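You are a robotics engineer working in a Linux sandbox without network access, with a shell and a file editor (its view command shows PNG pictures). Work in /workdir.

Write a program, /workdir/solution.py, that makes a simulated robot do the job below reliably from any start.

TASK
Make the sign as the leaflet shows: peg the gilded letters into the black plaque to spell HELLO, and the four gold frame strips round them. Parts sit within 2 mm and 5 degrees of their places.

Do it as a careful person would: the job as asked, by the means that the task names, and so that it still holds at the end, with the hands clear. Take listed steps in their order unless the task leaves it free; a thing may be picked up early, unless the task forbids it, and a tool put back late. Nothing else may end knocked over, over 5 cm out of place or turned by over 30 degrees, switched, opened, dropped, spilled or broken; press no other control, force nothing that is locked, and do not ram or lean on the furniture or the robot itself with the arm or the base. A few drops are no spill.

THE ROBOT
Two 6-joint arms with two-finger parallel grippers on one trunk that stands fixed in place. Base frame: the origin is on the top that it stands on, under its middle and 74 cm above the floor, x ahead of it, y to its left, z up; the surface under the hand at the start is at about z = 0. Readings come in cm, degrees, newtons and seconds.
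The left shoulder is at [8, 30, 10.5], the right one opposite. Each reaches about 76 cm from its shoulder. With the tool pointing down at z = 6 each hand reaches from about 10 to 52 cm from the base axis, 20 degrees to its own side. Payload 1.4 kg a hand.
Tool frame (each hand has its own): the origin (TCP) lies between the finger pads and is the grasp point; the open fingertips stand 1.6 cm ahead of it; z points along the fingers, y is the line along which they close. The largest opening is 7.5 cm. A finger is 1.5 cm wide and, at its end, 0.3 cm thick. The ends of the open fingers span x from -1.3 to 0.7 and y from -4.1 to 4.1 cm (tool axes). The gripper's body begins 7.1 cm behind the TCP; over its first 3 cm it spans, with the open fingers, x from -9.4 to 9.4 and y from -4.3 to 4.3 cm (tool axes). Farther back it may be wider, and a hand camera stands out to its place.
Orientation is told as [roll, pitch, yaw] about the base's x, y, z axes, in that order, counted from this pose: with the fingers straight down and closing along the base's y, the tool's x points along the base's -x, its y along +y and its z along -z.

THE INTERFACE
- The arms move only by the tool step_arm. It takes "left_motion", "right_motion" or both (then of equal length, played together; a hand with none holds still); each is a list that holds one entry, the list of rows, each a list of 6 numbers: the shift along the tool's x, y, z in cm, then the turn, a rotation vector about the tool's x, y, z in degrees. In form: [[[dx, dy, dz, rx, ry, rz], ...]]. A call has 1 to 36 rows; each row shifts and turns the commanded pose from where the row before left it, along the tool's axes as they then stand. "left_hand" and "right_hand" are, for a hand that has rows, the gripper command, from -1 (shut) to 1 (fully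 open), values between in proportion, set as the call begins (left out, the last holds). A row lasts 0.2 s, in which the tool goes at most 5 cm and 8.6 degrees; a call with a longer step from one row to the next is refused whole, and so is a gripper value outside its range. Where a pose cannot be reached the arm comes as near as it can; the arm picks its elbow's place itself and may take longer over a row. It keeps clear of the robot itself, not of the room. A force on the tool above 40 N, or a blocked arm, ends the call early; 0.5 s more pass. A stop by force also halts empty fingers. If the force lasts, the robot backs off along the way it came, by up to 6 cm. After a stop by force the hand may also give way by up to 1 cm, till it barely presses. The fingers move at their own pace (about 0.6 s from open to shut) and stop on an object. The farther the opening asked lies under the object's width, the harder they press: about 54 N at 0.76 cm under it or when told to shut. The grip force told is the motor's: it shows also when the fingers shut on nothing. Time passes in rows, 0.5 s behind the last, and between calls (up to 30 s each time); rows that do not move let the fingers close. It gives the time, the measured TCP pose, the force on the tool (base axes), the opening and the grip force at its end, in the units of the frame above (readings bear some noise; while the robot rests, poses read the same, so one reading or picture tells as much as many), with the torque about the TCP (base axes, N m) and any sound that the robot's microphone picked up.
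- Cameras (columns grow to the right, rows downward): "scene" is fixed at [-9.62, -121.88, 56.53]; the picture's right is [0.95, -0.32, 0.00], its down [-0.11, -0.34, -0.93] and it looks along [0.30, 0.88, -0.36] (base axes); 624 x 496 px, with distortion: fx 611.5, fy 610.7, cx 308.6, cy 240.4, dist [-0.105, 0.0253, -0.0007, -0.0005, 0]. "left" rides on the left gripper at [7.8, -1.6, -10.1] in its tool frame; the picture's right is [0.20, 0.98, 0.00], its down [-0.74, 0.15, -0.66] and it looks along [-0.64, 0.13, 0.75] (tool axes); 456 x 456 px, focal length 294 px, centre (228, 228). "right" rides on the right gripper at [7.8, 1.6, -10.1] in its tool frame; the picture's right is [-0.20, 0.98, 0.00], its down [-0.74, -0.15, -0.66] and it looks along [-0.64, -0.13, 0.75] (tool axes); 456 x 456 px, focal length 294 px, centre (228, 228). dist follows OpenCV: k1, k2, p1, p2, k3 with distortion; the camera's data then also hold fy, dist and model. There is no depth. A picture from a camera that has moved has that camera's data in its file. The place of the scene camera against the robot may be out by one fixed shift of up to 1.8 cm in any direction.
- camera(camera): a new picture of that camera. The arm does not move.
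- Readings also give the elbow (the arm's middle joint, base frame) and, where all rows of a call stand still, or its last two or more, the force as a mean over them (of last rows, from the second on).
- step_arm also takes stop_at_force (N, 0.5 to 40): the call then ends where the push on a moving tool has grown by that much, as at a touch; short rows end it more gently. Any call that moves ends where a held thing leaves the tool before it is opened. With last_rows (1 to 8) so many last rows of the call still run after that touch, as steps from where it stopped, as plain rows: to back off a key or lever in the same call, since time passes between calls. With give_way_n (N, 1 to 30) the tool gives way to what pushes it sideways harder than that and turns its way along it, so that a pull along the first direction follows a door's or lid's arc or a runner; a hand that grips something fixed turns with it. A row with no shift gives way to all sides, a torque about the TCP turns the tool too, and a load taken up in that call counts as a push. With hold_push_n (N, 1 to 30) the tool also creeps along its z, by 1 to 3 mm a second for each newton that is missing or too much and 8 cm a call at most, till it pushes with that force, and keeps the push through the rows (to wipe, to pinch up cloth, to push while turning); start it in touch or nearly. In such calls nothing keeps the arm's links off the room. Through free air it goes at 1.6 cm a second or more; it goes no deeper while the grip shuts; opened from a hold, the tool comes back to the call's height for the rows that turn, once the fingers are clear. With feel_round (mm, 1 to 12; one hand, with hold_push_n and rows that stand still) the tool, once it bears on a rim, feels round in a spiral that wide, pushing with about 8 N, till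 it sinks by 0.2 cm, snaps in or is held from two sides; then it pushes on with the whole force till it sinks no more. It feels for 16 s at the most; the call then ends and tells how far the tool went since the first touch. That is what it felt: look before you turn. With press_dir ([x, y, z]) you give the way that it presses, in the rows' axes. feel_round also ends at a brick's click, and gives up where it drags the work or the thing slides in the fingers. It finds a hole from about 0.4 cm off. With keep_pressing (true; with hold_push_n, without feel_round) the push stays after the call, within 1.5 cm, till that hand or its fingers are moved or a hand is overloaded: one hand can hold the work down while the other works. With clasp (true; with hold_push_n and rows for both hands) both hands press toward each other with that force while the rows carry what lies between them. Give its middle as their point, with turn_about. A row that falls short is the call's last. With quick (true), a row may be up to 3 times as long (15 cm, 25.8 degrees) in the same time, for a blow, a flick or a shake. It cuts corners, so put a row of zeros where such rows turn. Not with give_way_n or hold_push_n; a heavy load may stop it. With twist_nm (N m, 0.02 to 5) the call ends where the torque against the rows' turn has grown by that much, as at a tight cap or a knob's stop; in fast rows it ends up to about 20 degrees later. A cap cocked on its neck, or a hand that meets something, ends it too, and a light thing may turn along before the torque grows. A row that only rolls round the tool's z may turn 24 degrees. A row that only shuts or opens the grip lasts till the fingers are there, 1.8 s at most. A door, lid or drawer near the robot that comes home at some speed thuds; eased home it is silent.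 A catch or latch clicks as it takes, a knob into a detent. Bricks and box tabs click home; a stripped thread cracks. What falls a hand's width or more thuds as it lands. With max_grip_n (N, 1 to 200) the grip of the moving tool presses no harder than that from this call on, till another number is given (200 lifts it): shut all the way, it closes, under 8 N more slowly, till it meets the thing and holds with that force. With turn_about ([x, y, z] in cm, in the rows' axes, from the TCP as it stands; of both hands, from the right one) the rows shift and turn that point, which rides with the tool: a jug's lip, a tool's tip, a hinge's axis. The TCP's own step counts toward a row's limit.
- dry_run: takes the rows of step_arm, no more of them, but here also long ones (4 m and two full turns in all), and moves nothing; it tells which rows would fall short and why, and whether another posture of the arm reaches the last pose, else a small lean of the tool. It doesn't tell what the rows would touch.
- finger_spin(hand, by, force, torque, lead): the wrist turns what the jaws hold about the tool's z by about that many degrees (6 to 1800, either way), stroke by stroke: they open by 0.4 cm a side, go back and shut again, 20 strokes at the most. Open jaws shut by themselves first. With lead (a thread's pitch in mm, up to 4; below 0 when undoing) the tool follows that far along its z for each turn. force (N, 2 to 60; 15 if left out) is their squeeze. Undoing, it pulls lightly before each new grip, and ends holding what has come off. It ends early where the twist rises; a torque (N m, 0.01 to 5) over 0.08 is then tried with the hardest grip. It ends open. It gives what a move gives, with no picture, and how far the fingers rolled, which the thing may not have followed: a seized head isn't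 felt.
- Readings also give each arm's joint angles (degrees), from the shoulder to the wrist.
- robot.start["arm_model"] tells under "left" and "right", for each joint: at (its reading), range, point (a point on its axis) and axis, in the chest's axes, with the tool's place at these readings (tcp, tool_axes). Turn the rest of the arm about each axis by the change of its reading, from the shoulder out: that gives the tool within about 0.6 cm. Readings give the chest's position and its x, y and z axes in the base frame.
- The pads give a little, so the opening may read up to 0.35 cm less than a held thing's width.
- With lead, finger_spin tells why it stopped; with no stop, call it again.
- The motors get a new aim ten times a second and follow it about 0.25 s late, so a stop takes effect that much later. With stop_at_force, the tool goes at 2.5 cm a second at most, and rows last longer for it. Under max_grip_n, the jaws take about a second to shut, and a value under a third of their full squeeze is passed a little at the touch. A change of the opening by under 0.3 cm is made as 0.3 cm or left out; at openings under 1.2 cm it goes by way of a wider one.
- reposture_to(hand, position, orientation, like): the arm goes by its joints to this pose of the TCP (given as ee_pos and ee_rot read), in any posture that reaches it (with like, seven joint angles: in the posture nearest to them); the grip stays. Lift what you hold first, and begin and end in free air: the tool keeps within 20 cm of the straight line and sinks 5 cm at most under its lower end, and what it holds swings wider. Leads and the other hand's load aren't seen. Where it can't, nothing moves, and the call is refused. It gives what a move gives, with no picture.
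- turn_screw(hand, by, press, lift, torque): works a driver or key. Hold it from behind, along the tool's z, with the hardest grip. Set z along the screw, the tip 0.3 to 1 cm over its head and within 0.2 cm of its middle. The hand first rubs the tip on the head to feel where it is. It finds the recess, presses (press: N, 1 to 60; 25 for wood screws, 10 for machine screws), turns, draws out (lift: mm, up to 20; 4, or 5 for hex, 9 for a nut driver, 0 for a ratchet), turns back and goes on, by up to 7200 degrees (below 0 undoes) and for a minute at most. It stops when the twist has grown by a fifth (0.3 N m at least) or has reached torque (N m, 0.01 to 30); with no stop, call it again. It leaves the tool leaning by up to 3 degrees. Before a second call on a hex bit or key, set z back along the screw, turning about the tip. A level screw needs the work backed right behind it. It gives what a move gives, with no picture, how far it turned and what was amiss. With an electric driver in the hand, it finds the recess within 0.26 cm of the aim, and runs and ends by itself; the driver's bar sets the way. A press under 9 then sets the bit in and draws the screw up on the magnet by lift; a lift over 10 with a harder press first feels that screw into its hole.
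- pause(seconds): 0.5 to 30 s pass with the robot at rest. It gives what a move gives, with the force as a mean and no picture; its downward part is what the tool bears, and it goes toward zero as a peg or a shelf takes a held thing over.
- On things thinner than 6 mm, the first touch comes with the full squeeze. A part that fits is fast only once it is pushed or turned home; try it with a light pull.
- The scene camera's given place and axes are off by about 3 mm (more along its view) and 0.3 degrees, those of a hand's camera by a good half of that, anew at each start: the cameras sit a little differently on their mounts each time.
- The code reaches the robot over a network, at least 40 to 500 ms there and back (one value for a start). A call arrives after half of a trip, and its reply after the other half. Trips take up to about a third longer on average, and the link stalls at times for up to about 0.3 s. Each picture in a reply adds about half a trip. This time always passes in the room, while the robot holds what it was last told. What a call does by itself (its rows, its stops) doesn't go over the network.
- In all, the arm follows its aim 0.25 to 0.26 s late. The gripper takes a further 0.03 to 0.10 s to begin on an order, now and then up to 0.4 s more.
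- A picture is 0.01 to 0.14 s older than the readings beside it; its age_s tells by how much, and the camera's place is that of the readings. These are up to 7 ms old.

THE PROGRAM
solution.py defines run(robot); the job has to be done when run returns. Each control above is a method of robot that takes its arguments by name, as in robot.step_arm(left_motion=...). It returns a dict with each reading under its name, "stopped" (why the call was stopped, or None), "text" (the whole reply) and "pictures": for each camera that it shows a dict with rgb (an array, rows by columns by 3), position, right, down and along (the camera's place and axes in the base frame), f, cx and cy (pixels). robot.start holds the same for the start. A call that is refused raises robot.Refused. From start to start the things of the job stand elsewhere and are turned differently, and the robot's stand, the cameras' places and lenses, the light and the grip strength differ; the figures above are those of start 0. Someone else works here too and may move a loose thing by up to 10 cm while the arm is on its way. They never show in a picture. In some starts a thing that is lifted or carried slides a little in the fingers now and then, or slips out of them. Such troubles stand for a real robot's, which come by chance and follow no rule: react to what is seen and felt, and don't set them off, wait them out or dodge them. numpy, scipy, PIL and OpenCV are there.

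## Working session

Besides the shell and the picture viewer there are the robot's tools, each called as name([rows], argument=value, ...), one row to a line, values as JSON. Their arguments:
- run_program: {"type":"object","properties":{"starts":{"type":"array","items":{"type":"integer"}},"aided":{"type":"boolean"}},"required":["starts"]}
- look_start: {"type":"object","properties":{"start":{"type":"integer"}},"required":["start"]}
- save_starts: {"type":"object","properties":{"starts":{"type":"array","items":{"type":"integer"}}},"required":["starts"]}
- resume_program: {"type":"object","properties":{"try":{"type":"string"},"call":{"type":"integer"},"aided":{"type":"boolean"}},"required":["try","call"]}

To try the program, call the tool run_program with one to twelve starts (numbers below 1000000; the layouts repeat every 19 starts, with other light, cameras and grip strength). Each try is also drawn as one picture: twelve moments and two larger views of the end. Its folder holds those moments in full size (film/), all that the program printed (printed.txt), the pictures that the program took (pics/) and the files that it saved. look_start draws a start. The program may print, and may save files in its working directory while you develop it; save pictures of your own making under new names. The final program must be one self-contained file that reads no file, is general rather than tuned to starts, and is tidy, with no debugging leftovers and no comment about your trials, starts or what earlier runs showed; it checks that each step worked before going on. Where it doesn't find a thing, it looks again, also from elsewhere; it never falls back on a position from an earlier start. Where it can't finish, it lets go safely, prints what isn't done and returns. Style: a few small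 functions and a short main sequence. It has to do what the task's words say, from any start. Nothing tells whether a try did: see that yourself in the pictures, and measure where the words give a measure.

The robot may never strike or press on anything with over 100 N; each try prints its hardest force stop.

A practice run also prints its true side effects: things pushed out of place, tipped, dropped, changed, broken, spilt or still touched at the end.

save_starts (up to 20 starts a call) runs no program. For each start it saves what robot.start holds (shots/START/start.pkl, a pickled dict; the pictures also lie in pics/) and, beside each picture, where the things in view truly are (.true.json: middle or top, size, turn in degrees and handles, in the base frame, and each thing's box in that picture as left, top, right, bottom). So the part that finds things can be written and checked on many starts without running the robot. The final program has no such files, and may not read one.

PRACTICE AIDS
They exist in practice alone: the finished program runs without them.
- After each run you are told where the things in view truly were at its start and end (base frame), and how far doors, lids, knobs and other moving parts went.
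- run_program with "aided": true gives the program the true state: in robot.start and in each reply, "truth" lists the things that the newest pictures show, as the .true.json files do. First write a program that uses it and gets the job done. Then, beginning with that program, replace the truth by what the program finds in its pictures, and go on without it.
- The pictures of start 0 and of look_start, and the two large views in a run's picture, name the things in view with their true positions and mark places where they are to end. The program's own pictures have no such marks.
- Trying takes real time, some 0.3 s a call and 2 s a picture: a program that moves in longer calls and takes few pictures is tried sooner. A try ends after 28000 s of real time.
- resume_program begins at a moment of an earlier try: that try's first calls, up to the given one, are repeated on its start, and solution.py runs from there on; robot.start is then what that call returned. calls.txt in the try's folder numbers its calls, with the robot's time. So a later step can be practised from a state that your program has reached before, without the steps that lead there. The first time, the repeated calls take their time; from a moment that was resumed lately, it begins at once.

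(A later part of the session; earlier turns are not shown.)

```bash
cd /workdir && wc -l src/*.py && cat dev/build.sh && cat src/a_geometry.py src/b_shapes.py src/c_arm.py
```

```text
  112 src/a_geometry.py
  185 src/b_shapes.py
  112 src/c_arm.py
  227 src/d_vision.py
  153 src/e_robot.py
  175 src/f_room.py
  118 src/g_calibration.py
  191 src/h_survey.py
  136 src/i_plan.py
  258 src/j_handle.py
  122 src/k_main.py
 1789 total
#!/bin/bash
# [R="dir call"] dev/build.sh [experiment.py] : src/* + experiment + recorder -> solution.py  (R = resume from a checkpoint)
cd /workdir; cat src/*.py "$@" dev/hook.py > solution.py
if [ -n "$R" ]; then set -- $R; echo "RESUME = ('$1', $2)" >> solution.py; fi
python -m py_compile solution.py && wc -l solution.py
"""Peg the letters of HELLO and the four frame strips into the black plaque.

Both arms are first calibrated on the plaque's holes. Each loose part is then measured by fitting its
model to hand-camera pictures, picked up, passed from hand to hand where it lies the wrong way up or
out of reach of its place, pegged in and checked. Lengths are in cm and angles in degrees.
"""
import collections
import contextlib
import copy
import functools
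import itertools

import cv2
import numpy as np
from scipy.optimize import least_squares
from scipy.spatial.transform import Rotation

# ---------------------------------------------------------------------------------------- geometry

X, Y, Z = np.eye(3)
norm = np.linalg.norm
RANDOM = np.random.default_rng(0)


class Setback(Exception):
    """A step did not work, so the part has to be looked at afresh."""


def rot(vector):
    vector = np.array(vector, float)
    return Rotation.from_rotvec(vector.reshape(-1, 3), degrees=True).as_matrix().reshape(vector.shape + (3,))


def rotvec(T):
    R = np.asarray(T)[..., :3, :3]
    return Rotation.from_matrix(R.reshape(-1, 3, 3)).as_rotvec(degrees=True).reshape(R.shape[:-1])


def pose(R=np.eye(3), p=(0, 0, 0)):
    T = np.zeros(np.broadcast_shapes(np.shape(R)[:-2], np.shape(p)[:-1]) + (4, 4))
    T[..., :3, :3], T[..., :3, 3], T[..., 3, 3] = R, p, 1
    return T


def shift(p):
    return pose(p=p)


def over(T, height):
    return shift(height * Z) @ T


def twist(x):
    """The pose made of a shift x[:3] and a rotation vector x[3:]."""
    x = np.asarray(x, float)
    return pose(rot(x[..., 3:]), x[..., :3])


def untwist(T):
    return np.concatenate([T[..., :3, 3], rotvec(T)], -1)


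def inv(T):
    R = np.swapaxes(T[..., :3, :3], -1, -2)
    return pose(R, -(R @ T[..., :3, 3:])[..., 0])


def apply(T, points):
    return np.asarray(points, float) @ np.swapaxes(T[..., :3, :3], -1, -2) + T[..., None, :3, 3]


def at(T, point):
    return T[..., :3, :3] @ np.asarray(point, float) + T[..., :3, 3]


def unit(v):
    return v / np.maximum(norm(v, axis=-1, keepdims=True), 1e-9)


def angle(a, b):
    return np.degrees(np.arccos(np.clip((unit(a) * unit(b)).sum(-1), -1, 1)))


def grid(*axes):
    return np.stack(np.meshgrid(*axes, indexing="ij"), -1).reshape(-1, len(axes)).astype(float)


def span(low, high, step):
    return np.linspace(low, high, int(np.ceil((high - low) / step - 1e-6)) + 1)


def box_distance(points, low, high):
    outside = np.maximum(np.asarray(low, points.dtype) - points, points - np.asarray(high, points.dtype))
    x, y, z = np.moveaxis(np.maximum(outside, 0), -1, 0)
    deepest = np.maximum(np.maximum(outside[..., 0], outside[..., 1]), outside[..., 2])
    return np.sqrt(x * x + y * y + z * z) + np.minimum(deepest, 0)


def box_points(low, high, step):
    points = grid(*[span(a, b, step) for a, b in zip(low, high)])
    return points[box_distance(points, low, high) > -1e-6]


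def orientations(step):
    """Rotations spread evenly, about `step` degrees apart."""
    count = int(41253 / step ** 2)
    k = np.arange(count) + 0.5
    turns = [(a, b, c) for a, b in zip(137.508 * k, np.degrees(np.arccos(1 - 2 * k / count)))
             for c in np.arange(0, 360, step)]
    return Rotation.from_euler("ZYZ", turns, degrees=True).as_matrix()


# ------------------------------------------------------------------------------------------- parts
# A part's frame lies in its underside, x along the word and z up; the plaque's lies in its top.

THICK, PEG_LENGTH, PEG_RADIUS, HOLE_RADIUS = 1.4, 0.8, 0.28, 0.33
LETTER_PEGS = [(-1.25, 1.95), (1.25, -1.95)]
HALF_TURN = pose(rot(180 * Z))


def rectangle(x0, y0, x1, y1):
    return [(x0, y0), (x1, y0), (x1, y1), (x0, y1)]


def arc(centre, radius, start, stop, count):
    turns = np.radians(np.linspace(start, stop, count))
    return [(centre[0] + radius * np.cos(t), centre[1] + radius * np.sin(t)) for t in turns]


def circle(centre, radius):
    return arc(centre, radius, 0, 330, 12)


def prism_edges(loop, low, high, step):
    """Samples along the edges of an extruded outline: point, tangent, left and right face normal."""
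    loop = np.c_[loop, np.zeros(len(loop))]
    sides = np.roll(loop, -1, 0) - loop
    normals = np.cross(unit(sides), Z)
    rows = []
    for corner, side, normal, before in zip(loop, sides, normals, np.roll(normals, 1, 0)):
        rise = (high - low) * Z
        for start, along, left, right in ((corner + high * Z, side, Z, normal), (corner + low * Z, side, normal, -Z),
                                          (corner + low * Z, rise, before, normal)):
            count = max(1, round(norm(along) / step))
            rows += [(start + along * (k + 0.5) / count, unit(along), left, right) for k in range(count)]
    return np.array(rows)


class Prism:
    """A convex outline extruded along z."""

    def __init__(self, outline, low, high):
        flat = np.c_[outline, np.zeros(len(outline))]
        normals = np.cross(unit(np.roll(flat, -1, 0) - flat), Z)
        self.corners = np.vstack([flat + low * Z, flat + high * Z])
        self.normals = np.vstack([normals, Z, -Z])
        self.offsets = np.r_[(normals * flat).sum(1), high, -low]

    def moved(self, T):
        other = copy.copy(self)
        other.corners, other.normals = apply(T, self.corners), self.normals @ T[:3, :3].T
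        other.offsets = self.offsets + other.normals @ T[:3, 3]
        return other

    def distance(self, points):
        return (points @ self.normals.T - self.offsets).max(-1)

    def hides(self, points, eye):
        """Whether the prism stands between each point and the eye."""
        gap = self.offsets - 0.01 - points @ self.normals.T
        rate = (eye - points) @ self.normals.T
        reach = gap / np.where(np.abs(rate) < 1e-9, 1e-9, rate)
        return np.where(rate < 0, reach, 0).max(1) < np.where(rate < 0, 1, reach).min(1)


class Shape:
    """A flat part: its outlines, the same cut into convex pieces, its pegs and where to pinch it.

    A pinch is (x, y, closing axis, width); the first `firm` of them are good for pegging the part in.
    """

    def __init__(self, colour, loops, pieces, pegs, pinches=(), firm=0, symmetric=False, heights=(0, THICK)):
        self.colour, self.pinches, self.firm = colour, pinches, firm
        self.twins = [pose(), HALF_TURN] if symmetric else [pose()]
        self.pegs = np.array([(x, y, -PEG_LENGTH) for x, y in pegs])
        self.body = [Prism(piece, *heights) for piece in pieces]
        self.dowels = [Prism(circle(peg, PEG_RADIUS), -PEG_LENGTH, 0) for peg in pegs]
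        self.corners = np.vstack([prism.corners for prism in self.body + self.dowels])
        self.length = np.ptp(self.corners, axis=0).max()
        self.middle = np.mean(heights) * Z
        self.edges = np.vstack([prism_edges(loop, *heights, 0.25 if self.length < 20 else 0.4) for loop in loops]
                               + [prism_edges(circle(peg, PEG_RADIUS), -PEG_LENGTH, 0, 0.25) for peg in pegs])
        self.patches, self.areas = self.surface(loops, *heights)
        self.skin = np.vstack([self.edges[::2, 0], self.corners[::2]])

    def distance(self, points):
        return np.min([prism.distance(points) for prism in self.body + self.dowels], 0)

    def surface(self, loops, low, high):
        """Small patches that make up the body's faces: their middles, and their normals times their areas."""
        cells = grid(*[span(a + 0.28, b - 0.28, 0.65) for a, b in zip(self.corners.min(0), self.corners.max(0))][:2])
        cells = np.c_[cells, np.full(len(cells), (low + high) / 2)]
        cells = cells[self.distance(cells) < 0] * (1, 1, 0)
        area = sum(cv2.contourArea(np.float32(loop), True) for loop in loops) / len(cells)
        rows = [(cell + z * Z, area * way * Z) for cell in cells for z, way in ((low, -1), (high, 1))]
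        for loop in loops:
            for a, b in zip(np.c_[loop, np.zeros(len(loop))], np.roll(np.c_[loop, np.zeros(len(loop))], -1, 0)):
                count = int(norm(b - a) / 0.7) + 1
                rows += [(a + (b - a) * (k + 0.5) / count + (low + part * (high - low)) * Z,
                          np.cross(b - a, Z) * (high - low) / 2 / count) for k in range(count) for part in (0.25, 0.75)]
        return np.moveaxis(np.float32(rows), 1, 0)


def letter_h():
    half = [(-1.8, -2.5), (-0.7, -2.5), (-0.7, -0.55), (0.7, -0.55), (0.7, -2.5), (1.8, -2.5)]
    pieces = [rectangle(-1.8, -2.5, -0.7, 2.5), rectangle(0.7, -2.5, 1.8, 2.5), rectangle(-1, -0.55, 1, 0.55)]
    pinches = [(0, 0, X, 3.6), (-1.25, 0, Y, 5), (1.25, 0, Y, 5), (0, 1.7, X, 3.6), (0, -1.7, X, 3.6),
               (1.25, 1.7, Z, THICK), (-1.25, -1.7, Z, THICK), (1.25, 0, Z, THICK), (-1.25, 0, Z, THICK)]
    return Shape("magenta", [half + [(-x, -y) for x, y in half]], pieces, LETTER_PEGS, pinches, 3, True)


def letter_e():
    half = [(-1.8, -2.5), (1.8, -2.5), (1.8, -1.4), (-0.7, -1.4), (-0.7, -0.55), (1.2, -0.55)]
    pieces = [rectangle(-1.8, -2.5, -0.7, 2.5), rectangle(-1.8, -2.5, 1.8, -1.4), rectangle(-1.8, 1.4, 1.8, 2.5),
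              rectangle(-1.8, -0.55, 1.2, 0.55)]
    pinches = [(0, 0, Y, 5), (-1.1, 0, Y, 5), (1.1, 0, Y, 5), (0, 1.95, X, 3.6), (0, -1.95, X, 3.6),
               (1.1, 1.95, Z, THICK), (-1.25, -1.8, Z, THICK), (-1.25, 0, Z, THICK)]
    return Shape("magenta", [half + [(x, -y) for x, y in half[::-1]]], pieces, LETTER_PEGS, pinches, 3)


def letter_l():
    loop = [(-1.8, -2.5), (1.8, -2.5), (1.8, -1.4), (-0.7, -1.4), (-0.7, 2.5), (-1.8, 2.5)]
    pieces = [rectangle(-1.8, -2.5, -0.7, 2.5), rectangle(-1.8, -2.5, 1.8, -1.4)]
    pinches = [(-1.25, 0.5, X, 1.1), (-1.25, 0, Y, 5), (-1.25, 1.7, X, 1.1), (1.1, -1.95, Y, 1.1),
               (0, -1.95, X, 3.6), (-1.25, -1.8, Z, THICK), (-1.25, 0, Z, THICK)]
    return Shape("magenta", [loop], pieces, LETTER_PEGS, pinches, 2)


def letter_o():
    half = arc((1, 1.7), 0.8, 0, 90, 5) + arc((-1, 1.7), 0.8, 90, 180, 5)
    cap = half + [(-1.8, 1.4), (1.8, 1.4)]
    pieces = [cap, [(-x, -y) for x, y in cap], rectangle(-1.8, -1.7, -0.7, 1.7), rectangle(0.7, -1.7, 1.8, 1.7)]
    loops = [half + [(-x, -y) for x, y in half], rectangle(-0.7, -1.4, 0.7, 1.4)[::-1]]
    pinches = [(0, 0, Y, 5), (0, 0, X, 3.6), (0, 1.2, X, 3.6), (0, -1.2, X, 3.6),
               (0.4, 1.95, Z, THICK), (-0.4, -1.95, Z, THICK), (1.25, 0, Z, THICK), (-1.25, 0, Z, THICK)]
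    return Shape("magenta", loops, pieces, LETTER_PEGS, pinches, 2, True)


def strip(half, peg, firm, other):
    """A mitred strip with its long side toward +y; it is pinched at the `firm` and `other` places.

    Its edges are rounded, so it looks a shade slimmer than it is.
    """
    loop = [(1.21 - half, -0.58), (half - 1.21, -0.58), (half - 0.05, 0.58), (0.05 - half, 0.58)]
    pinches = [(x, 0, Y, 1.2) for x in firm + other]
    pinches += [(x, 0, Z, THICK) for x in firm + other if abs(abs(x) - peg) > 1.3]
    return Shape("gold", [loop], [loop], [(-peg, 0), (peg, 0)], pinches, len(firm), heights=(0.02, THICK - 0.02))


SHAPES = {"H": letter_h(), "E": letter_e(), "L": letter_l(), "O": letter_o(),
          "long strip": strip(14.95, 12, [0], [-3.5, 3.5, -7, 7]),
          "short strip": strip(5.55, 2.2, [0], [-2, 2, -3.7, 3.7])}
SEATS = [(name, shift((4.8 * (k - 2), 0, 0))) for k, name in enumerate("HELLO")]
SEATS += [(name, pose(rot(turn * Z)) @ shift(out * Y))
          for name, out, turns in (("long strip", 5, (0, 180)), ("short strip", 14.4, (90, 270))) for turn in turns]
HOLES = np.vstack([apply(seat, SHAPES[name].pegs) * (1, 1, 0) for name, seat in SEATS])
PLAQUE = Shape("black", [rectangle(-15, -5.6, 15, 5.6)], [rectangle(-15, -5.6, 15, 5.6)], [], heights=(-1.3, 0))
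PLAQUE_TOP = 2.4


class Part:
    """A letter or strip: its pose, its pose in the tool's frame while held, and its seat once pegged in."""

    def __init__(self, name, T):
        self.name, self.shape, self.pose = name, SHAPES[name], T
        self.in_hand = self.width = self.seat = None

    def hulls(self):
        return [apply(self.pose, prism.corners) for prism in self.shape.body + self.shape.dowels]

    def distance(self, points):
        return self.shape.distance(apply(inv(self.pose), points))


def sign_shape(parts):
    """The plaque with the rims of its holes and the parts that are pegged into it, as one shape."""
    sign = copy.copy(PLAQUE)
    rims = np.vstack([prism_edges(circle(hole, HOLE_RADIUS)[::-1], -1, 0, 9)[::3] for hole in HOLES])
    edges = [PLAQUE.edges, rims]
    for part in parts:
        if part.seat is not None:
            edges.append(part.shape.edges @ part.seat[:3, :3].T + np.outer([1, 0, 0, 0], part.seat[:3, 3]))
            sign.body = sign.body + [prism.moved(part.seat) for prism in part.shape.body]
    sign.edges = np.vstack(edges)
    return sign


# -------------------------------------------------------------------------------------------- arms
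# Joints: base yaw, shoulder, elbow, wrist pitch, wrist yaw and roll. A side is 1 (left) or -1 (right).

LINKS = [((0, 0, 0), Z), ((2, 0, 10.5), Y), ((0, 0, 26.4), Y), ((-6, 0, 24.5), Y), ((0, 0, 7.4), X), ((0, 0, 0), Z)]
TCP = np.array([4.4, 0, 16.62])
LIMITS = np.array([[-125, 125], [-70, 110], [22, 170], [-88, 88], [-80, 80], [-118, 118]], float)
WEIGHTS = [(1, (0, 0, 13), 14), (2, (-4, 0, 13), 10), (3, (0, 0, 5), 4.5), (4, (0, 0, 3), 4), (5, (0, 0, 7), 6)]
FINGERS_DOWN = np.diag([-1.0, 1, -1])
OPEN = 7.5
# Sections of a finger along the tool's z: z, back x, front x and thickness.
FINGER = np.array([(-7, -9.4, 1, 3.2), (-5, -6, 1, 2.8), (-3, -3.3, 0.9, 1.6), (-1, -1.7, 0.75, 0.8),
                   (0, -1.1, 0.7, 0.55), (1.5, -0.55, 0.6, 0.3)])
FINGERTIP = np.array([0.67, 0.16, 1.47])


def link_frames(side, q):
    """The frames of the six links and of the tool."""
    q = np.asarray(q, float)
    frames = [shift((6, 30 * side, 0))]
    for k, (origin, axis) in enumerate(LINKS):
        frames.append(frames[-1] @ pose(rot(q[..., k, None] * axis), origin))
    return frames[1:] + [frames[-1] @ shift(TCP)]


def solve_joints(side, T):
    """The elbow-up joint angles for tool poses; out of reach they break the elbow's limit."""
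    R = T[..., :3, :3]
    x, y, z = np.moveaxis(at(T, -TCP) - (6, 30 * side, 10.5), -1, 0)
    yaw = np.arctan2(y, x)
    c, s = np.cos(yaw), np.sin(yaw)
    swing = np.arcsin(np.clip(s * R[..., 0, 2] - c * R[..., 1, 2], -1, 1))
    pitch = (np.arctan2(c * R[..., 0, 2] + s * R[..., 1, 2], R[..., 2, 2]) + 1) % (2 * np.pi) - 1
    out, up = np.hypot(x, y) - 2 - 7.4 * np.sin(pitch), z - 7.4 * np.cos(pitch)
    upper, fore = 26.4, np.hypot(6, 24.5)
    bend = np.arccos(np.clip((out ** 2 + up ** 2 - upper ** 2 - fore ** 2) / (2 * upper * fore), -1, 1))
    shoulder = np.arctan2(out, up) - np.arctan2(fore * np.sin(bend), upper + fore * np.cos(bend))
    elbow = bend + np.arctan2(6, 24.5)
    across = np.stack([c * np.cos(pitch), s * np.cos(pitch), -np.sin(pitch)], -1)
    roll = np.arctan2(-(across * R[..., 1]).sum(-1), (across * R[..., 0]).sum(-1))
    return np.degrees(np.stack([yaw, shoulder, elbow, pitch - shoulder - elbow, swing, roll], -1))


def joint_margin(q):
    return np.minimum(q - LIMITS[:, 0], LIMITS[:, 1] - q).min(-1)


def within_limits(q, margin):
    return np.clip(q, LIMITS[:, 0] + margin, LIMITS[:, 1] - margin)


def joint_loads(q):
    """Roughly the torque that the arm's weight puts on each joint, in N m."""
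    frames = link_frames(1, q)
    return np.stack([sum(np.cross(at(frames[k], centre) - frames[j][..., :3, 3], -weight * Z / 100)
                         * (frames[j][..., :3, :3] @ axis) for k, centre, weight in WEIGHTS if k >= j).sum(-1)
                     for j, (_, axis) in enumerate(LINKS)], -1)


def hand_boxes(side):
    """The rail, the wrist, the camera's stalk and the camera, in the tool's frame."""
    y = -1.8 * side
    return [((-9.6, -5.2, -10.5), (1, 5.2, -6.8)), ((-9.4, -3.2, -21), (-1.2, 3.2, -10)),
            ((-2, y - 0.8, -12.6), (8, y + 1.6, -10.4)), ((6.8, y - 1.8, -13.4), (11, y + 1.8, -9.4))]


def finger_section(z):
    return [np.interp(z, FINGER[:, 0], column) for column in FINGER.T[1:]]


def finger_points(width, coarse=1):
    rows = []
    for z in (1.5, 1, 0.5, 0, -0.6, -1.3, -2, -3, -4, -5, -6, -7)[::coarse]:
        back, front, thick = finger_section(z)
        rows += [(x, sign * (width / 2 + t), z) for x in span(back, front, coarse * max(0.6, -z / 2))
                 for t in (0, thick) for sign in (-1, 1)]
    return np.array(rows)


def finger_hulls(width):
    """The corners of the fingers' convex pieces, the two tips last."""
    return np.array([[(x, sign * (width / 2 + t), z) for z, back, front, thick in FINGER[k:k + 2]
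                      for x in (back, front) for t in (0, thick)] for k in range(len(FINGER) - 1) for sign in (-1, 1)])


@functools.cache
def hand_points(side, width, coarse=1):
    boxes = [box_points(*box, 2.5 + coarse) for box in hand_boxes(side)]
    return np.vstack([finger_points(width, coarse)] + boxes)


def finger_distance(points, width):
    x, y, z = np.moveaxis(points, -1, 0)
    back, front, thick = finger_section(z)
    out = np.abs(y) - width / 2
    gaps = np.array([np.maximum(0.8 * (back - x), x - front), np.maximum(-out, 0.9 * (out - thick)),
                     np.maximum(z - 1.5, -7 - z)])
    return norm(np.maximum(gaps, 0), axis=0) + np.minimum(gaps.max(0), 0)


def body_distance(points, side):
    return np.min([box_distance(points, *box) for box in hand_boxes(side)], 0)


def arm_balls(side, q):
    """Balls round the links behind the hand: their centres, and their radii."""
    frames = link_frames(side, q)
    balls = [(0, (0, 0, 3), 4.7), (1, (0, 0, 0), 4.7), (1, (0, 0, 6), 4), (1, (0, 0, 12), 3.6), (1, (0, 0, 19), 4),
             (2, (0, 0, 0), 5.5), (2, (-5, 0, 5), 4.5), (2, (-6, 0, 11), 3.5), (2, (-6, 0, 17), 3.5),
             (3, (0, 0, 0), 4.5), (3, (-6.5, 0, 6.5), 4.6), (4, (0, 0, 0), 4)]
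    return np.stack([at(frames[k], centre) for k, centre, _ in balls], -2), np.array([r for _, _, r in balls])
```

```bash
cd /workdir && cat src/i_plan.py
```

```text
# ---------------------------------------------------------------------------------------- planning

# A way for an arm to hold a part: the tool's pose in the part's frame, the width pinched, and a cost.
Hold = collections.namedtuple("Hold", "arm tool width cost")
PAD = grid([-0.4, 0, 0.4], [0], np.arange(-0.4, 1.5, 0.2))
GRIP_ROOM, RELEASE_ROOM, STANDOFF = 1.4, 0.6, 4.5
HANDOVER_COST = 12
MEETINGS = pose(orientations(15), grid([22, 32], [-9, 0, 9], [15, 22, 30])[:, None]).reshape(-1, 4, 4)


@functools.cache
def all_holds(arm, shape):
    """Every hold in which both pads bear well on the part and nothing else touches it."""
    holds = []
    for (k, (x, y, axis, width)), way, turn, depth in itertools.product(
            enumerate(shape.pinches), (1, -1), range(0, 360, 15), (0.15, 0.42, 1.0)):
        along = rot(turn * axis) @ (X if axis[2] else -Z)
        tool = pose(np.transpose([np.cross(way * axis, along), way * axis, along]),
                    (x, y, THICK / 2) + (depth - 1.5) * along)
        bearing = min((shape.distance(apply(tool, PAD + side * (width / 2 - 0.1) * Y)) < 0).sum() for side in (1, -1))
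        skin = apply(inv(tool), shape.skin)
        if bearing >= 11 and body_distance(skin, arm.side).min() > 1 and finger_distance(skin, width + 0.3).min() > 0.1:
            holds.append(Hold(arm, tool, width, 30 / min(bearing, 20) + (k >= shape.firm) + 0.1 * k))
    return holds


def reach_cost(cell, hold, T, part, room, overrun):
    """The cost of having the hand at a part with this pose, among the things on the table; it may be infinite.

    On the way in and out the joints may overrun their limits by so much, which is made good by leaning.
    """
    arm, tool = hold.arm, T @ hold.tool
    lean = angle(tool[:3, 2], -Z)
    if lean > 60:
        return np.inf
    tools = np.array([tool, tool @ shift(-STANDOFF * Z), over(tool, LIFT)])
    q = solve_joints(arm.side, inv(twist(arm.errors[:6])) @ tools) - arm.errors[6:12]
    margin = (joint_margin(q) + (0, overrun + 3, overrun)).min()
    spare = cell.finger_room(arm, tool, hold.width + room, part) if margin > 0 else -np.inf
    gap = cell.air_gap(arm, within_limits(q, 2), True, -3, hold.width + room).min() if spare > -0.15 else -np.inf
    if gap < -0.5:
        return np.inf
    tight = 0.15 / max(spare, 0.1) + 60 * max(0.1 - spare, 0) + 8 * max(1.2 - gap, 0)
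    return (lean / 25) ** 2 + 15 / (margin + 0.5) + tight + cell.whim()


def seat_cost(cell, hold, part, seat):
    """The cost of pegging the part in with this hold, and the better of the ways round that it fits its seat."""
    tool, pegs = hold.tool, part.shape.pegs
    askew = norm((tool[:3, 3] + tool[:3, 2] - pegs.mean(0))[:2])
    if angle(tool[:3, 2], -Z) > 40 or abs(tool[2, 1]) > 0.3 or askew > 2.8:
        return np.inf, seat
    askew += 20 * max(askew - 2.1, 0) + 5 * max(2 - tool[2, 3], 0) * (part.shape.colour == "gold")
    return min(((askew + reach_cost(cell, hold, cell.plaque @ seat @ twin, part, RELEASE_ROOM, 0), seat @ twin)
                for twin in part.shape.twins), key=lambda option: option[0])


def priced(holds, price):
    """The holds that have a finite price, with it added to their cost, the cheapest first."""
    holds = [hold._replace(cost=hold.cost + price(hold)) for hold in holds]
    return sorted((hold for hold in holds if np.isfinite(hold.cost)), key=lambda hold: hold.cost)


def hands_gap(first, second):
    """The clearance between two hands on one part, with their fingers shut or open."""
    if angle(first.tool[:3, 2], second.tool[:3, 2]) < 55:
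        return 0
    gaps = []
    for a, b in ((first, second), (second, first)):
        points = np.vstack([hand_points(b.arm.side, b.width + room) for room in (0, GRIP_ROOM)])
        points = apply(inv(a.tool) @ b.tool, points)
        gaps += [body_distance(points, a.arm.side).min() / 4]
        gaps += [finger_distance(points, a.width + room).min() for room in (0, GRIP_ROOM)]
    return min(gaps)


@functools.cache
def meeting_tools(arm):
    """The tool poses in which the arm can offer a part, and its joint margins there."""
    margins = joint_margin(solve_joints(arm.side, MEETINGS) - arm.errors[6:12])
    return MEETINGS[margins > 8], margins[margins > 8]


def meeting(cell, part, giving, taking):
    """The cost and the part's pose for passing it from one hold to another; the cost may be infinite."""
    tools, margins = meeting_tools(giving.arm)
    poses = tools @ inv(giving.tool)
    for hold, back in ((taking, 0), (taking, STANDOFF), (giving, STANDOFF)):
        q = solve_joints(hold.arm.side, poses @ hold.tool @ shift(-back * Z)) - hold.arm.errors[6:12]
        margins = np.minimum(margins, joint_margin(q))
        poses, margins = poses[margins > 8], margins[margins > 8]
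    costs = 30 / margins + poses[:, 2, 3] / 10 + cell.whim(len(poses)) / 4
    for k in np.argsort(costs)[:12]:
        pair = copy.copy(cell)
        pair.arms = [copy.copy(arm) for arm in cell.arms]
        for arm, hold in zip(pair.arms, (giving, taking)[::giving.arm.side]):
            arm.load, arm.width = None, hold.width + GRIP_ROOM
            arm.joints = arm.joints_for(poses[k] @ hold.tool @ shift(-STANDOFF * Z))
        skin = apply(poses[k], part.shape.skin)
        if (min(cell.tall_distance(skin).min(), skin[:, 2].min() - HEADROOM) > 2
                and all(pair.air_gap(arm, arm.joints[None])[0] > 2 for arm in pair.arms)):
            return costs[k], poses[k]
    return np.inf, None


def handovers(cell, part, holds, wanted):
    """Ways to pass the part from one of the holds to a wanted one, as (cost, giving, taking, the part's pose)."""
    pairs = sorted(((a, b) for a in holds for b in wanted if a.arm is not b.arm), key=lambda p: p[0].cost + p[1].cost)
    roomy = ((a, b, gap) for a, b in pairs[:4000] if (gap := hands_gap(a, b)) > 0.4)
    for giving, taking, gap in itertools.islice(roomy, 40):
        cost, T = meeting(cell, part, giving, taking)
        if T is not None:
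            yield giving.cost + taking.cost + cost + 1 / gap + HANDOVER_COST - 4, giving, taking, T


def plan(cell, part, seat, holds):
    """The best start from one of these holds: (cost, hold, the hold to pass the part to or None, where to meet)."""
    def onward(hold):
        partners = (goal for goal in wanted if goal.arm is not hold.arm and hands_gap(hold, goal) > 0.5)
        return next((goal.cost + HANDOVER_COST for goal in partners), np.inf)

    ways = [(hold.cost, hold, None, None) for hold in priced(holds, lambda h: seat_cost(cell, h, part, seat)[0])]
    if holds and all(way[0] > holds[0].cost + 5 + HANDOVER_COST for way in ways):
        every = [hold for arm in cell.arms for hold in all_holds(arm, part.shape)]
        wanted = priced(every, lambda hold: seat_cost(cell, hold, part, seat)[0])
        ways += handovers(cell, part, holds, wanted)
        if all(way[0] > holds[0].cost + 10 + 2 * HANDOVER_COST for way in ways):
            ways += handovers(cell, part, holds, priced(every, onward))
    return min(ways, key=lambda way: way[0], default=(np.inf, None, None, None))


def plan_pick(cell, part, seat):
    every = [hold for arm in cell.arms for hold in all_holds(arm, part.shape)]
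    return plan(cell, part, seat, priced(every, lambda hold: reach_cost(cell, hold, part.pose, part, GRIP_ROOM, 10)))
```

```bash
cd /workdir && cat src/j_handle.py
```

```text
# ---------------------------------------------------------------------------------------- handling


def go_to(cell, arm, tool):
    """Brings the tool over the parts and down to a pose near them."""
    park(cell, cell.other(arm))
    travel(cell, arm, overhead(arm, tool))
    arm.sweep([arm.joints_for(tool)])


def let_go(arm, width):
    arm.load = None
    arm.open_to(width)
    withdraw(arm, -STANDOFF * arm.tool()[:3, 2])


def sight_part(cell, arm, part, T):
    """The pose of a part that is expected near T, by a picture from where the hand is."""
    view, giver = cell.view_of(arm.look(), part), cell.other(arm)
    view = giver.masked(view, part) if giver.load else view
    slack = (0.2, 0.2, 0.2, 0.3, 0.3, 0.3) if giver.load else (0.15, 0.15, 0.02, 0.2, 0.2, 1.5)
    if part.shape.colour != "gold":
        slack = (0.15, 0.15, 0.1, 1, 1, 1.5)
    fit = fit_pose(part.shape, T, [view], slack=slack)
    log('sight', untwist(shift(-T[:3, 3]) @ fit.pose @ pose(T[:3, :3].T)), fit.clarity.round(2), round(fit.showing, 2)); snap('sight', view, part.shape, fit.pose)  # DEV
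    if not sure(fit) and not giver.load:
        raise Setback(f"the {part.name} is not where it was")
    return fit.pose if sure(fit) else T


def grasp(cell, hold, part):
    """Closes in on the part by sight and grips it."""
    arm, T = hold.arm, part.pose
    try:
        for back in (STANDOFF, 2.3):
            arm.glide(arm.attainable(T @ hold.tool @ shift(-back * Z)))
            T = sight_part(cell, arm, part, T)
        if arm.glide(T @ hold.tool, 0.7, stop_at_force=18):
            raise Setback("the fingers met something")
        arm.settle(T @ hold.tool, tolerance=0.15)
        arm.open_to(0)
        log('gripped', hold.width, arm.width, arm.squeeze, untwist(inv(T @ hold.tool) @ arm.tool()), arm.force)  # DEV
        if abs(arm.width + 0.1 - hold.width) > 0.4:
            raise Setback(f"the fingers missed the {part.name}")
    except Setback:
        let_go(arm, hold.width + GRIP_ROOM)
        raise
    arm.load, part.in_hand, part.width = part, inv(hold.tool), arm.width
    part.pose = arm.tool() @ part.in_hand


def check_hold(cell, arm, views=None):
    """Measures how the part sits in the fingers, where it may have slid."""
    part, frame = arm.load, arm.tool() @ shift(Z)
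    if arm.width < part.width - 0.6:
        arm.load = None
        raise Setback(f"the {part.name} slipped out of the fingers")
    views = views or [cell.view_of(arm.look(), part)]
    edge_on = part.shape.colour == "gold" and len(views) == 1
    slack = (0.1, 0.05, 0.02, 0.1, 0.3, 1) if edge_on else (0.3, 0.05, 0.15, 0.3, 2, 1)
    starts = part.pose @ shift(np.outer([0, -0.9, 0.9] if len(views) > 1 else [0], X))
    fits = [fit_pose(part.shape, T, views, (4, 3) + FINE, frame, slack, 0.2) for T in starts]
    if not sure(fits[0], 0.1 * (not edge_on)):
        moves = RANDOM.normal(0, 1, (2000, 6)) * (0.2 if edge_on else 0.7, 0, 0.3, 0, 70 / part.shape.length, 0)
        poses = frame @ twist(moves) @ inv(frame) @ part.pose
        scores = rough_scores(part.shape, poses, views, [view.votes(part.shape.colour) for view in views])
        fits += [fit_pose(part.shape, T, views, WIDE, frame, slack, 0.2) for T in poses[np.argsort(-scores)[:6]]]
    fit = max(fits, key=lambda fit: fit.clarity + 0.2 * fit.showing + 0.015 * (fit is fits[0]))
    log('  in hand', untwist(inv(frame) @ fit.pose @ inv(part.pose) @ frame), fit.clarity.round(2), round(fit.showing, 2)); [snap(f'hand{k}', v, part.shape, fit.pose) for k, v in enumerate(views)]  # DEV
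    if not sure(fit):
        put_down(cell, arm)
        raise Setback(f"it is not clear how the {part.name} sits in the fingers")
    part.pose, part.in_hand = fit.pose, inv(arm.tool()) @ fit.pose


def pick(cell, hold, part):
    arm = hold.arm
    arm.open_to(hold.width + GRIP_ROOM)
    go_to(cell, arm, arm.attainable(part.pose @ hold.tool @ shift(-STANDOFF * Z)))
    grasp(cell, hold, part)
    part.seat = None
    withdraw(arm, LIFT * Z)
    check_hold(cell, arm)


def hand_over(cell, giving, taking, T):
    giver, taker, part = giving.arm, taking.arm, giving.arm.load
    park(cell, taker)
    travel(cell, giver, giver.joints_for(T @ giving.tool))
    check_hold(cell, giver)
    if hands_gap(giving._replace(tool=inv(part.in_hand)), taking) < 0.25:
        return
    taker.open_to(taking.width + GRIP_ROOM)
    travel(cell, taker, taker.joints_for(part.pose @ taking.tool @ shift(-STANDOFF * Z)))
    grasp(cell, taking, part)
    let_go(giver, giving.width + GRIP_ROOM)
    park(cell, giver)
    check_hold(cell, taker)


def put_down(cell, arm):
    """Lays what the hand holds on a free spot of the table, as flat as the hold allows."""
    part = arm.load
    load = np.vstack([apply(part.in_hand, part.shape.skin[::2]), hand_points(arm.side, OPEN, 3)])
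    leans = grid(span(-40, 40, 10), span(-55, 55, 10), [0])
    turns = rot(leans) @ FINGERS_DOWN
    depths = -(turns[:, 2] @ load.T).min(1)
    best = np.argmin(depths + turns[:, 2] @ at(part.in_hand, part.shape.middle) + norm(leans, axis=1) / 60)
    places = grid(span(14, 50, 4), arm.side * span(-8, 52, 4), [depths[best] + 1.5])
    tools = pose(rot(np.c_[0:360:20] * Z) @ turns[best], places[:, None]).reshape(-1, 4, 4)
    costs = norm(at(tools @ part.in_hand, part.shape.middle) - (28, 32 * arm.side, 0), axis=1)
    for tool in tools[np.argsort(costs + 1000 * (joint_margin(solve_joints(arm.side, tools)) < 12))]:
        points = apply(tool, load)
        if (cell.ground_distance(points - 1.4 * Z).min() > 0 and cell.tall_distance(points).min() > 4
                and all(other.distance(points - Z).min() > 2 for other in cell.parts if other is not part)
                and cell.air_gap(arm, arm.joints_for(tool[None]), alone=True, headroom=-3)[0] > 2):
            go_to(cell, arm, tool)
            arm.glide(over(tool, -1.6), 0.3, stop_at_force=8)
            return let_go(arm, part.width + GRIP_ROOM)
    raise Setback("there is no free spot on the table")


# ----------------------------------------------------------------------------------------- pegging

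HOVER = PEG_LENGTH + 0.3


def anchor(cell, view, part, guess, reach=0.7):
    """The plaque's pose as this view has it, by its edges, its holes and the other parts in it."""
    shape = sign_shape([other for other in cell.parts if other is not part])
    view, guess = view.without(part.hulls() if part else [], 4), level(guess)
    frame = shift(view.on_level(view.centre - (0, 100), PLAQUE_TOP))
    guess = best_shift(shape, guess, view, grid(*[span(-reach, reach, 0.07)] * 2, [0]))
    fit = fit_pose(shape, guess, [view], FINE, frame, (0.2, 0.2, 0.06, 0.2, 0.2, 0.5))
    log('  sign', untwist(inv(frame) @ fit.pose @ inv(cell.plaque) @ frame), fit.clarity.round(2), fit.evidence.round()); snap('sign', view, shape, fit.pose, frame[:3, 3] if part is None else at(part.pose, 0 * Z))  # DEV
    if fit.clarity < 0.3:
        raise Setback("the plaque is not where it was")
    return fit.pose


def anchored(cell, view, part=None):
    """The view, with its camera placed so that the plaque shows where it is known to be."""
    view.camera = cell.plaque @ inv(anchor(cell, view, part, cell.plaque)) @ view.camera
    return view


def peg_misses(part, seat):
    """How far each peg of a part is from where that pose has it, along the pose's axes."""
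    return apply(inv(seat) @ part.pose, part.shape.pegs) - part.shape.pegs


def post_helper(cell, arm, seat):
    """Has the other arm watch a strip's seat from the side; returns its camera's pose in the plaque's frame."""
    part = arm.load
    rows = apply(cell.plaque @ over(seat, 1), sections(part.shape))
    with contextlib.suppress(Setback):
        view = look_at(cell, min(rows, key=lambda row: row[0, 1] * arm.side), [], [cell.other(arm)])
        return inv(anchor(cell, view, part, cell.plaque, 0.3)) @ view.camera


def sight_work(cell, arm, plaque, helper):
    """Measures the held part over the plaque, from the side too if the other arm helps; returns the plaque's pose."""
    part, views = arm.load, [arm.look()]
    plaque = anchor(cell, views[0], part, plaque)
    if helper is not None:
        views.append(cell.other(arm).look())
        views[1].camera = plaque @ helper
        views[1] = arm.masked(views[1], part)
    check_hold(cell, arm, [cell.view_of(view, part) for view in views])
    return plaque


def line_up(cell, arm, seat, plaque, helper):
    """Steers the part by sight to just over its holes; returns the plaque's pose as the arm has it."""
    part, aim = arm.load, plaque
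    outward = 0.35 * (part.name == "short strip") * (plaque @ seat)[:3, 1]
    for tolerance in (0.08, 0.1, 0.12, 0.15):
        arm.ease_down(aim @ over(seat, HOVER) @ inv(part.in_hand), outward)
        plaque = sight_work(cell, arm, aim, helper)
        aim, misses = between(aim, plaque, 2)[0], peg_misses(part, plaque @ over(seat, HOVER))
        log('line up', misses.ravel(), arm.force)  # DEV
        if norm(misses * (1, 1, 0.3), axis=1).max() < tolerance:
            break
    return plaque


def jog(arm, home):
    """Loosens the grip on a strip that has one peg in, swings it till the other drops in too, and grips it again."""
    part, misses = arm.load, peg_misses(arm.load, home)
    tool = over(arm.tool(), 0.55 - apply(inv(home) @ arm.tool(), finger_points(arm.width))[:, 2].min())
    way, guess = -np.copysign(0.5, misses[misses[:, 2].argmax(), 1]) * home[:3, 1], between(part.pose, home, 2)[0]
    arm.open_to(part.width + 0.1 + RELEASE_ROOM)
    for swing in (way, -way, 0 * way):
        arm.glide(shift(swing) @ tool, 0.12)
    arm.open_to(0)
    part.pose, part.in_hand = guess, inv(arm.tool()) @ guess


def sink(cell, arm, seat, plaque, helper):
    """Lowers the pegs into their holes, helping them where they just miss; returns whether they are in."""
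    part = arm.load
    arm.glide(over(arm.tool(), -0.2 - peg_misses(part, plaque @ seat)[:, 2].mean()), 0.3, stop_at_force=10)
    for attempt in range(3):
        if helper is not None:
            plaque = sight_work(cell, arm, plaque, helper)
        heights = peg_misses(part, plaque @ seat)[:, 2]
        log('  at', peg_misses(part, plaque @ seat).ravel(), arm.force)  # DEV
        if heights.max() < 0.35 or attempt == 2 or helper is not None and heights.min() > 0.58:
            return heights.max() < 0.35
        if helper is not None:
            jog(arm, plaque @ seat)
        else:
            arm.play([arm.command], hold_push_n=8, feel_round=4, press_dir=(-arm.tool()[2, :3]).tolist())


def peg_in(cell, arm, seat):
    """Pegs the held part into its seat, pushes it home and lets go. The other arm watches a strip from the side."""
    part = arm.load
    go_to(cell, arm, cell.plaque @ over(seat, 2 * HOVER) @ inv(part.in_hand))
    helper = post_helper(cell, arm, seat) if part.shape.colour == "gold" else None
    plaque = cell.plaque
    for _ in range(3 if helper is None else 6):
        plaque = line_up(cell, arm, seat, sight_work(cell, arm, plaque, helper), helper)
        if sink(cell, arm, seat, plaque, helper):
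            park(cell, cell.other(arm))
            arm.glide(over(arm.tool(), -0.8), 0.2, stop_at_force=15)
            log('  pushed', peg_misses(part, plaque @ seat).ravel(), arm.force)  # DEV
            arm.play([arm.joints])
            part.pose = cell.plaque @ seat
            return let_go(arm, part.width + 0.1 + RELEASE_ROOM)
        arm.glide(over(arm.tool(), 2), 0.5)
    park(cell, cell.other(arm))
    raise Setback(f"the pegs of the {part.name} do not find their holes")


def is_home(cell, part, seat, views):
    """Whether the views show the part flat on the plaque with its pegs in their holes.

    Pegs that are in their holes cannot be off sideways, so one fit is held to that and one is left free.
    """
    seat, views = cell.plaque @ seat, [cell.view_of(view, part) for view in views]
    pegged, *rivals = (fit_pose(part.shape, seat @ shift(rise * Z), views, (3,) + FINE, seat, slack, 0.1)
                       for rise, slack in ((0, (0.01, 0.01, 0.1, 0.05, 1, 0.05)), (0.4, (0.01, 0.01, 0.1, 0.05, 1, 0.05)),
                                           (PEG_LENGTH, (0.2, 0.2, 0.1, 2, 2, 2))))
    for fit in (pegged, *rivals): log('seated', part.name, (apply(inv(seat) @ fit.pose, part.shape.pegs) - part.shape.pegs).ravel(), fit.clarity.round(2), round(fit.showing, 2))  # DEV
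    [snap(f'seated{k}', v, part.shape, pegged.pose) for k, v in enumerate(views)]  # DEV
    raised = [fit for fit in (pegged, *rivals) if apply(inv(seat) @ fit.pose, part.shape.pegs)[:, 2].max() > 0.22 - PEG_LENGTH]
    return sure(pegged, 0.1) and all(fit.clarity < pegged.clarity for fit in raised)


def check_seated(cell, part, seat, views, arms):
    """Adds views from the side to those of a part that has been pegged in, and gives it its seat if it is home."""
    part.seat = None
    for row in apply(cell.plaque @ seat, sections(part.shape)):
        views = views + [anchored(cell, look_at(cell, row, views, arms), part)]
    if not is_home(cell, part, seat, views):
        raise Setback(f"the {part.name} is not home")
    part.seat = seat
```

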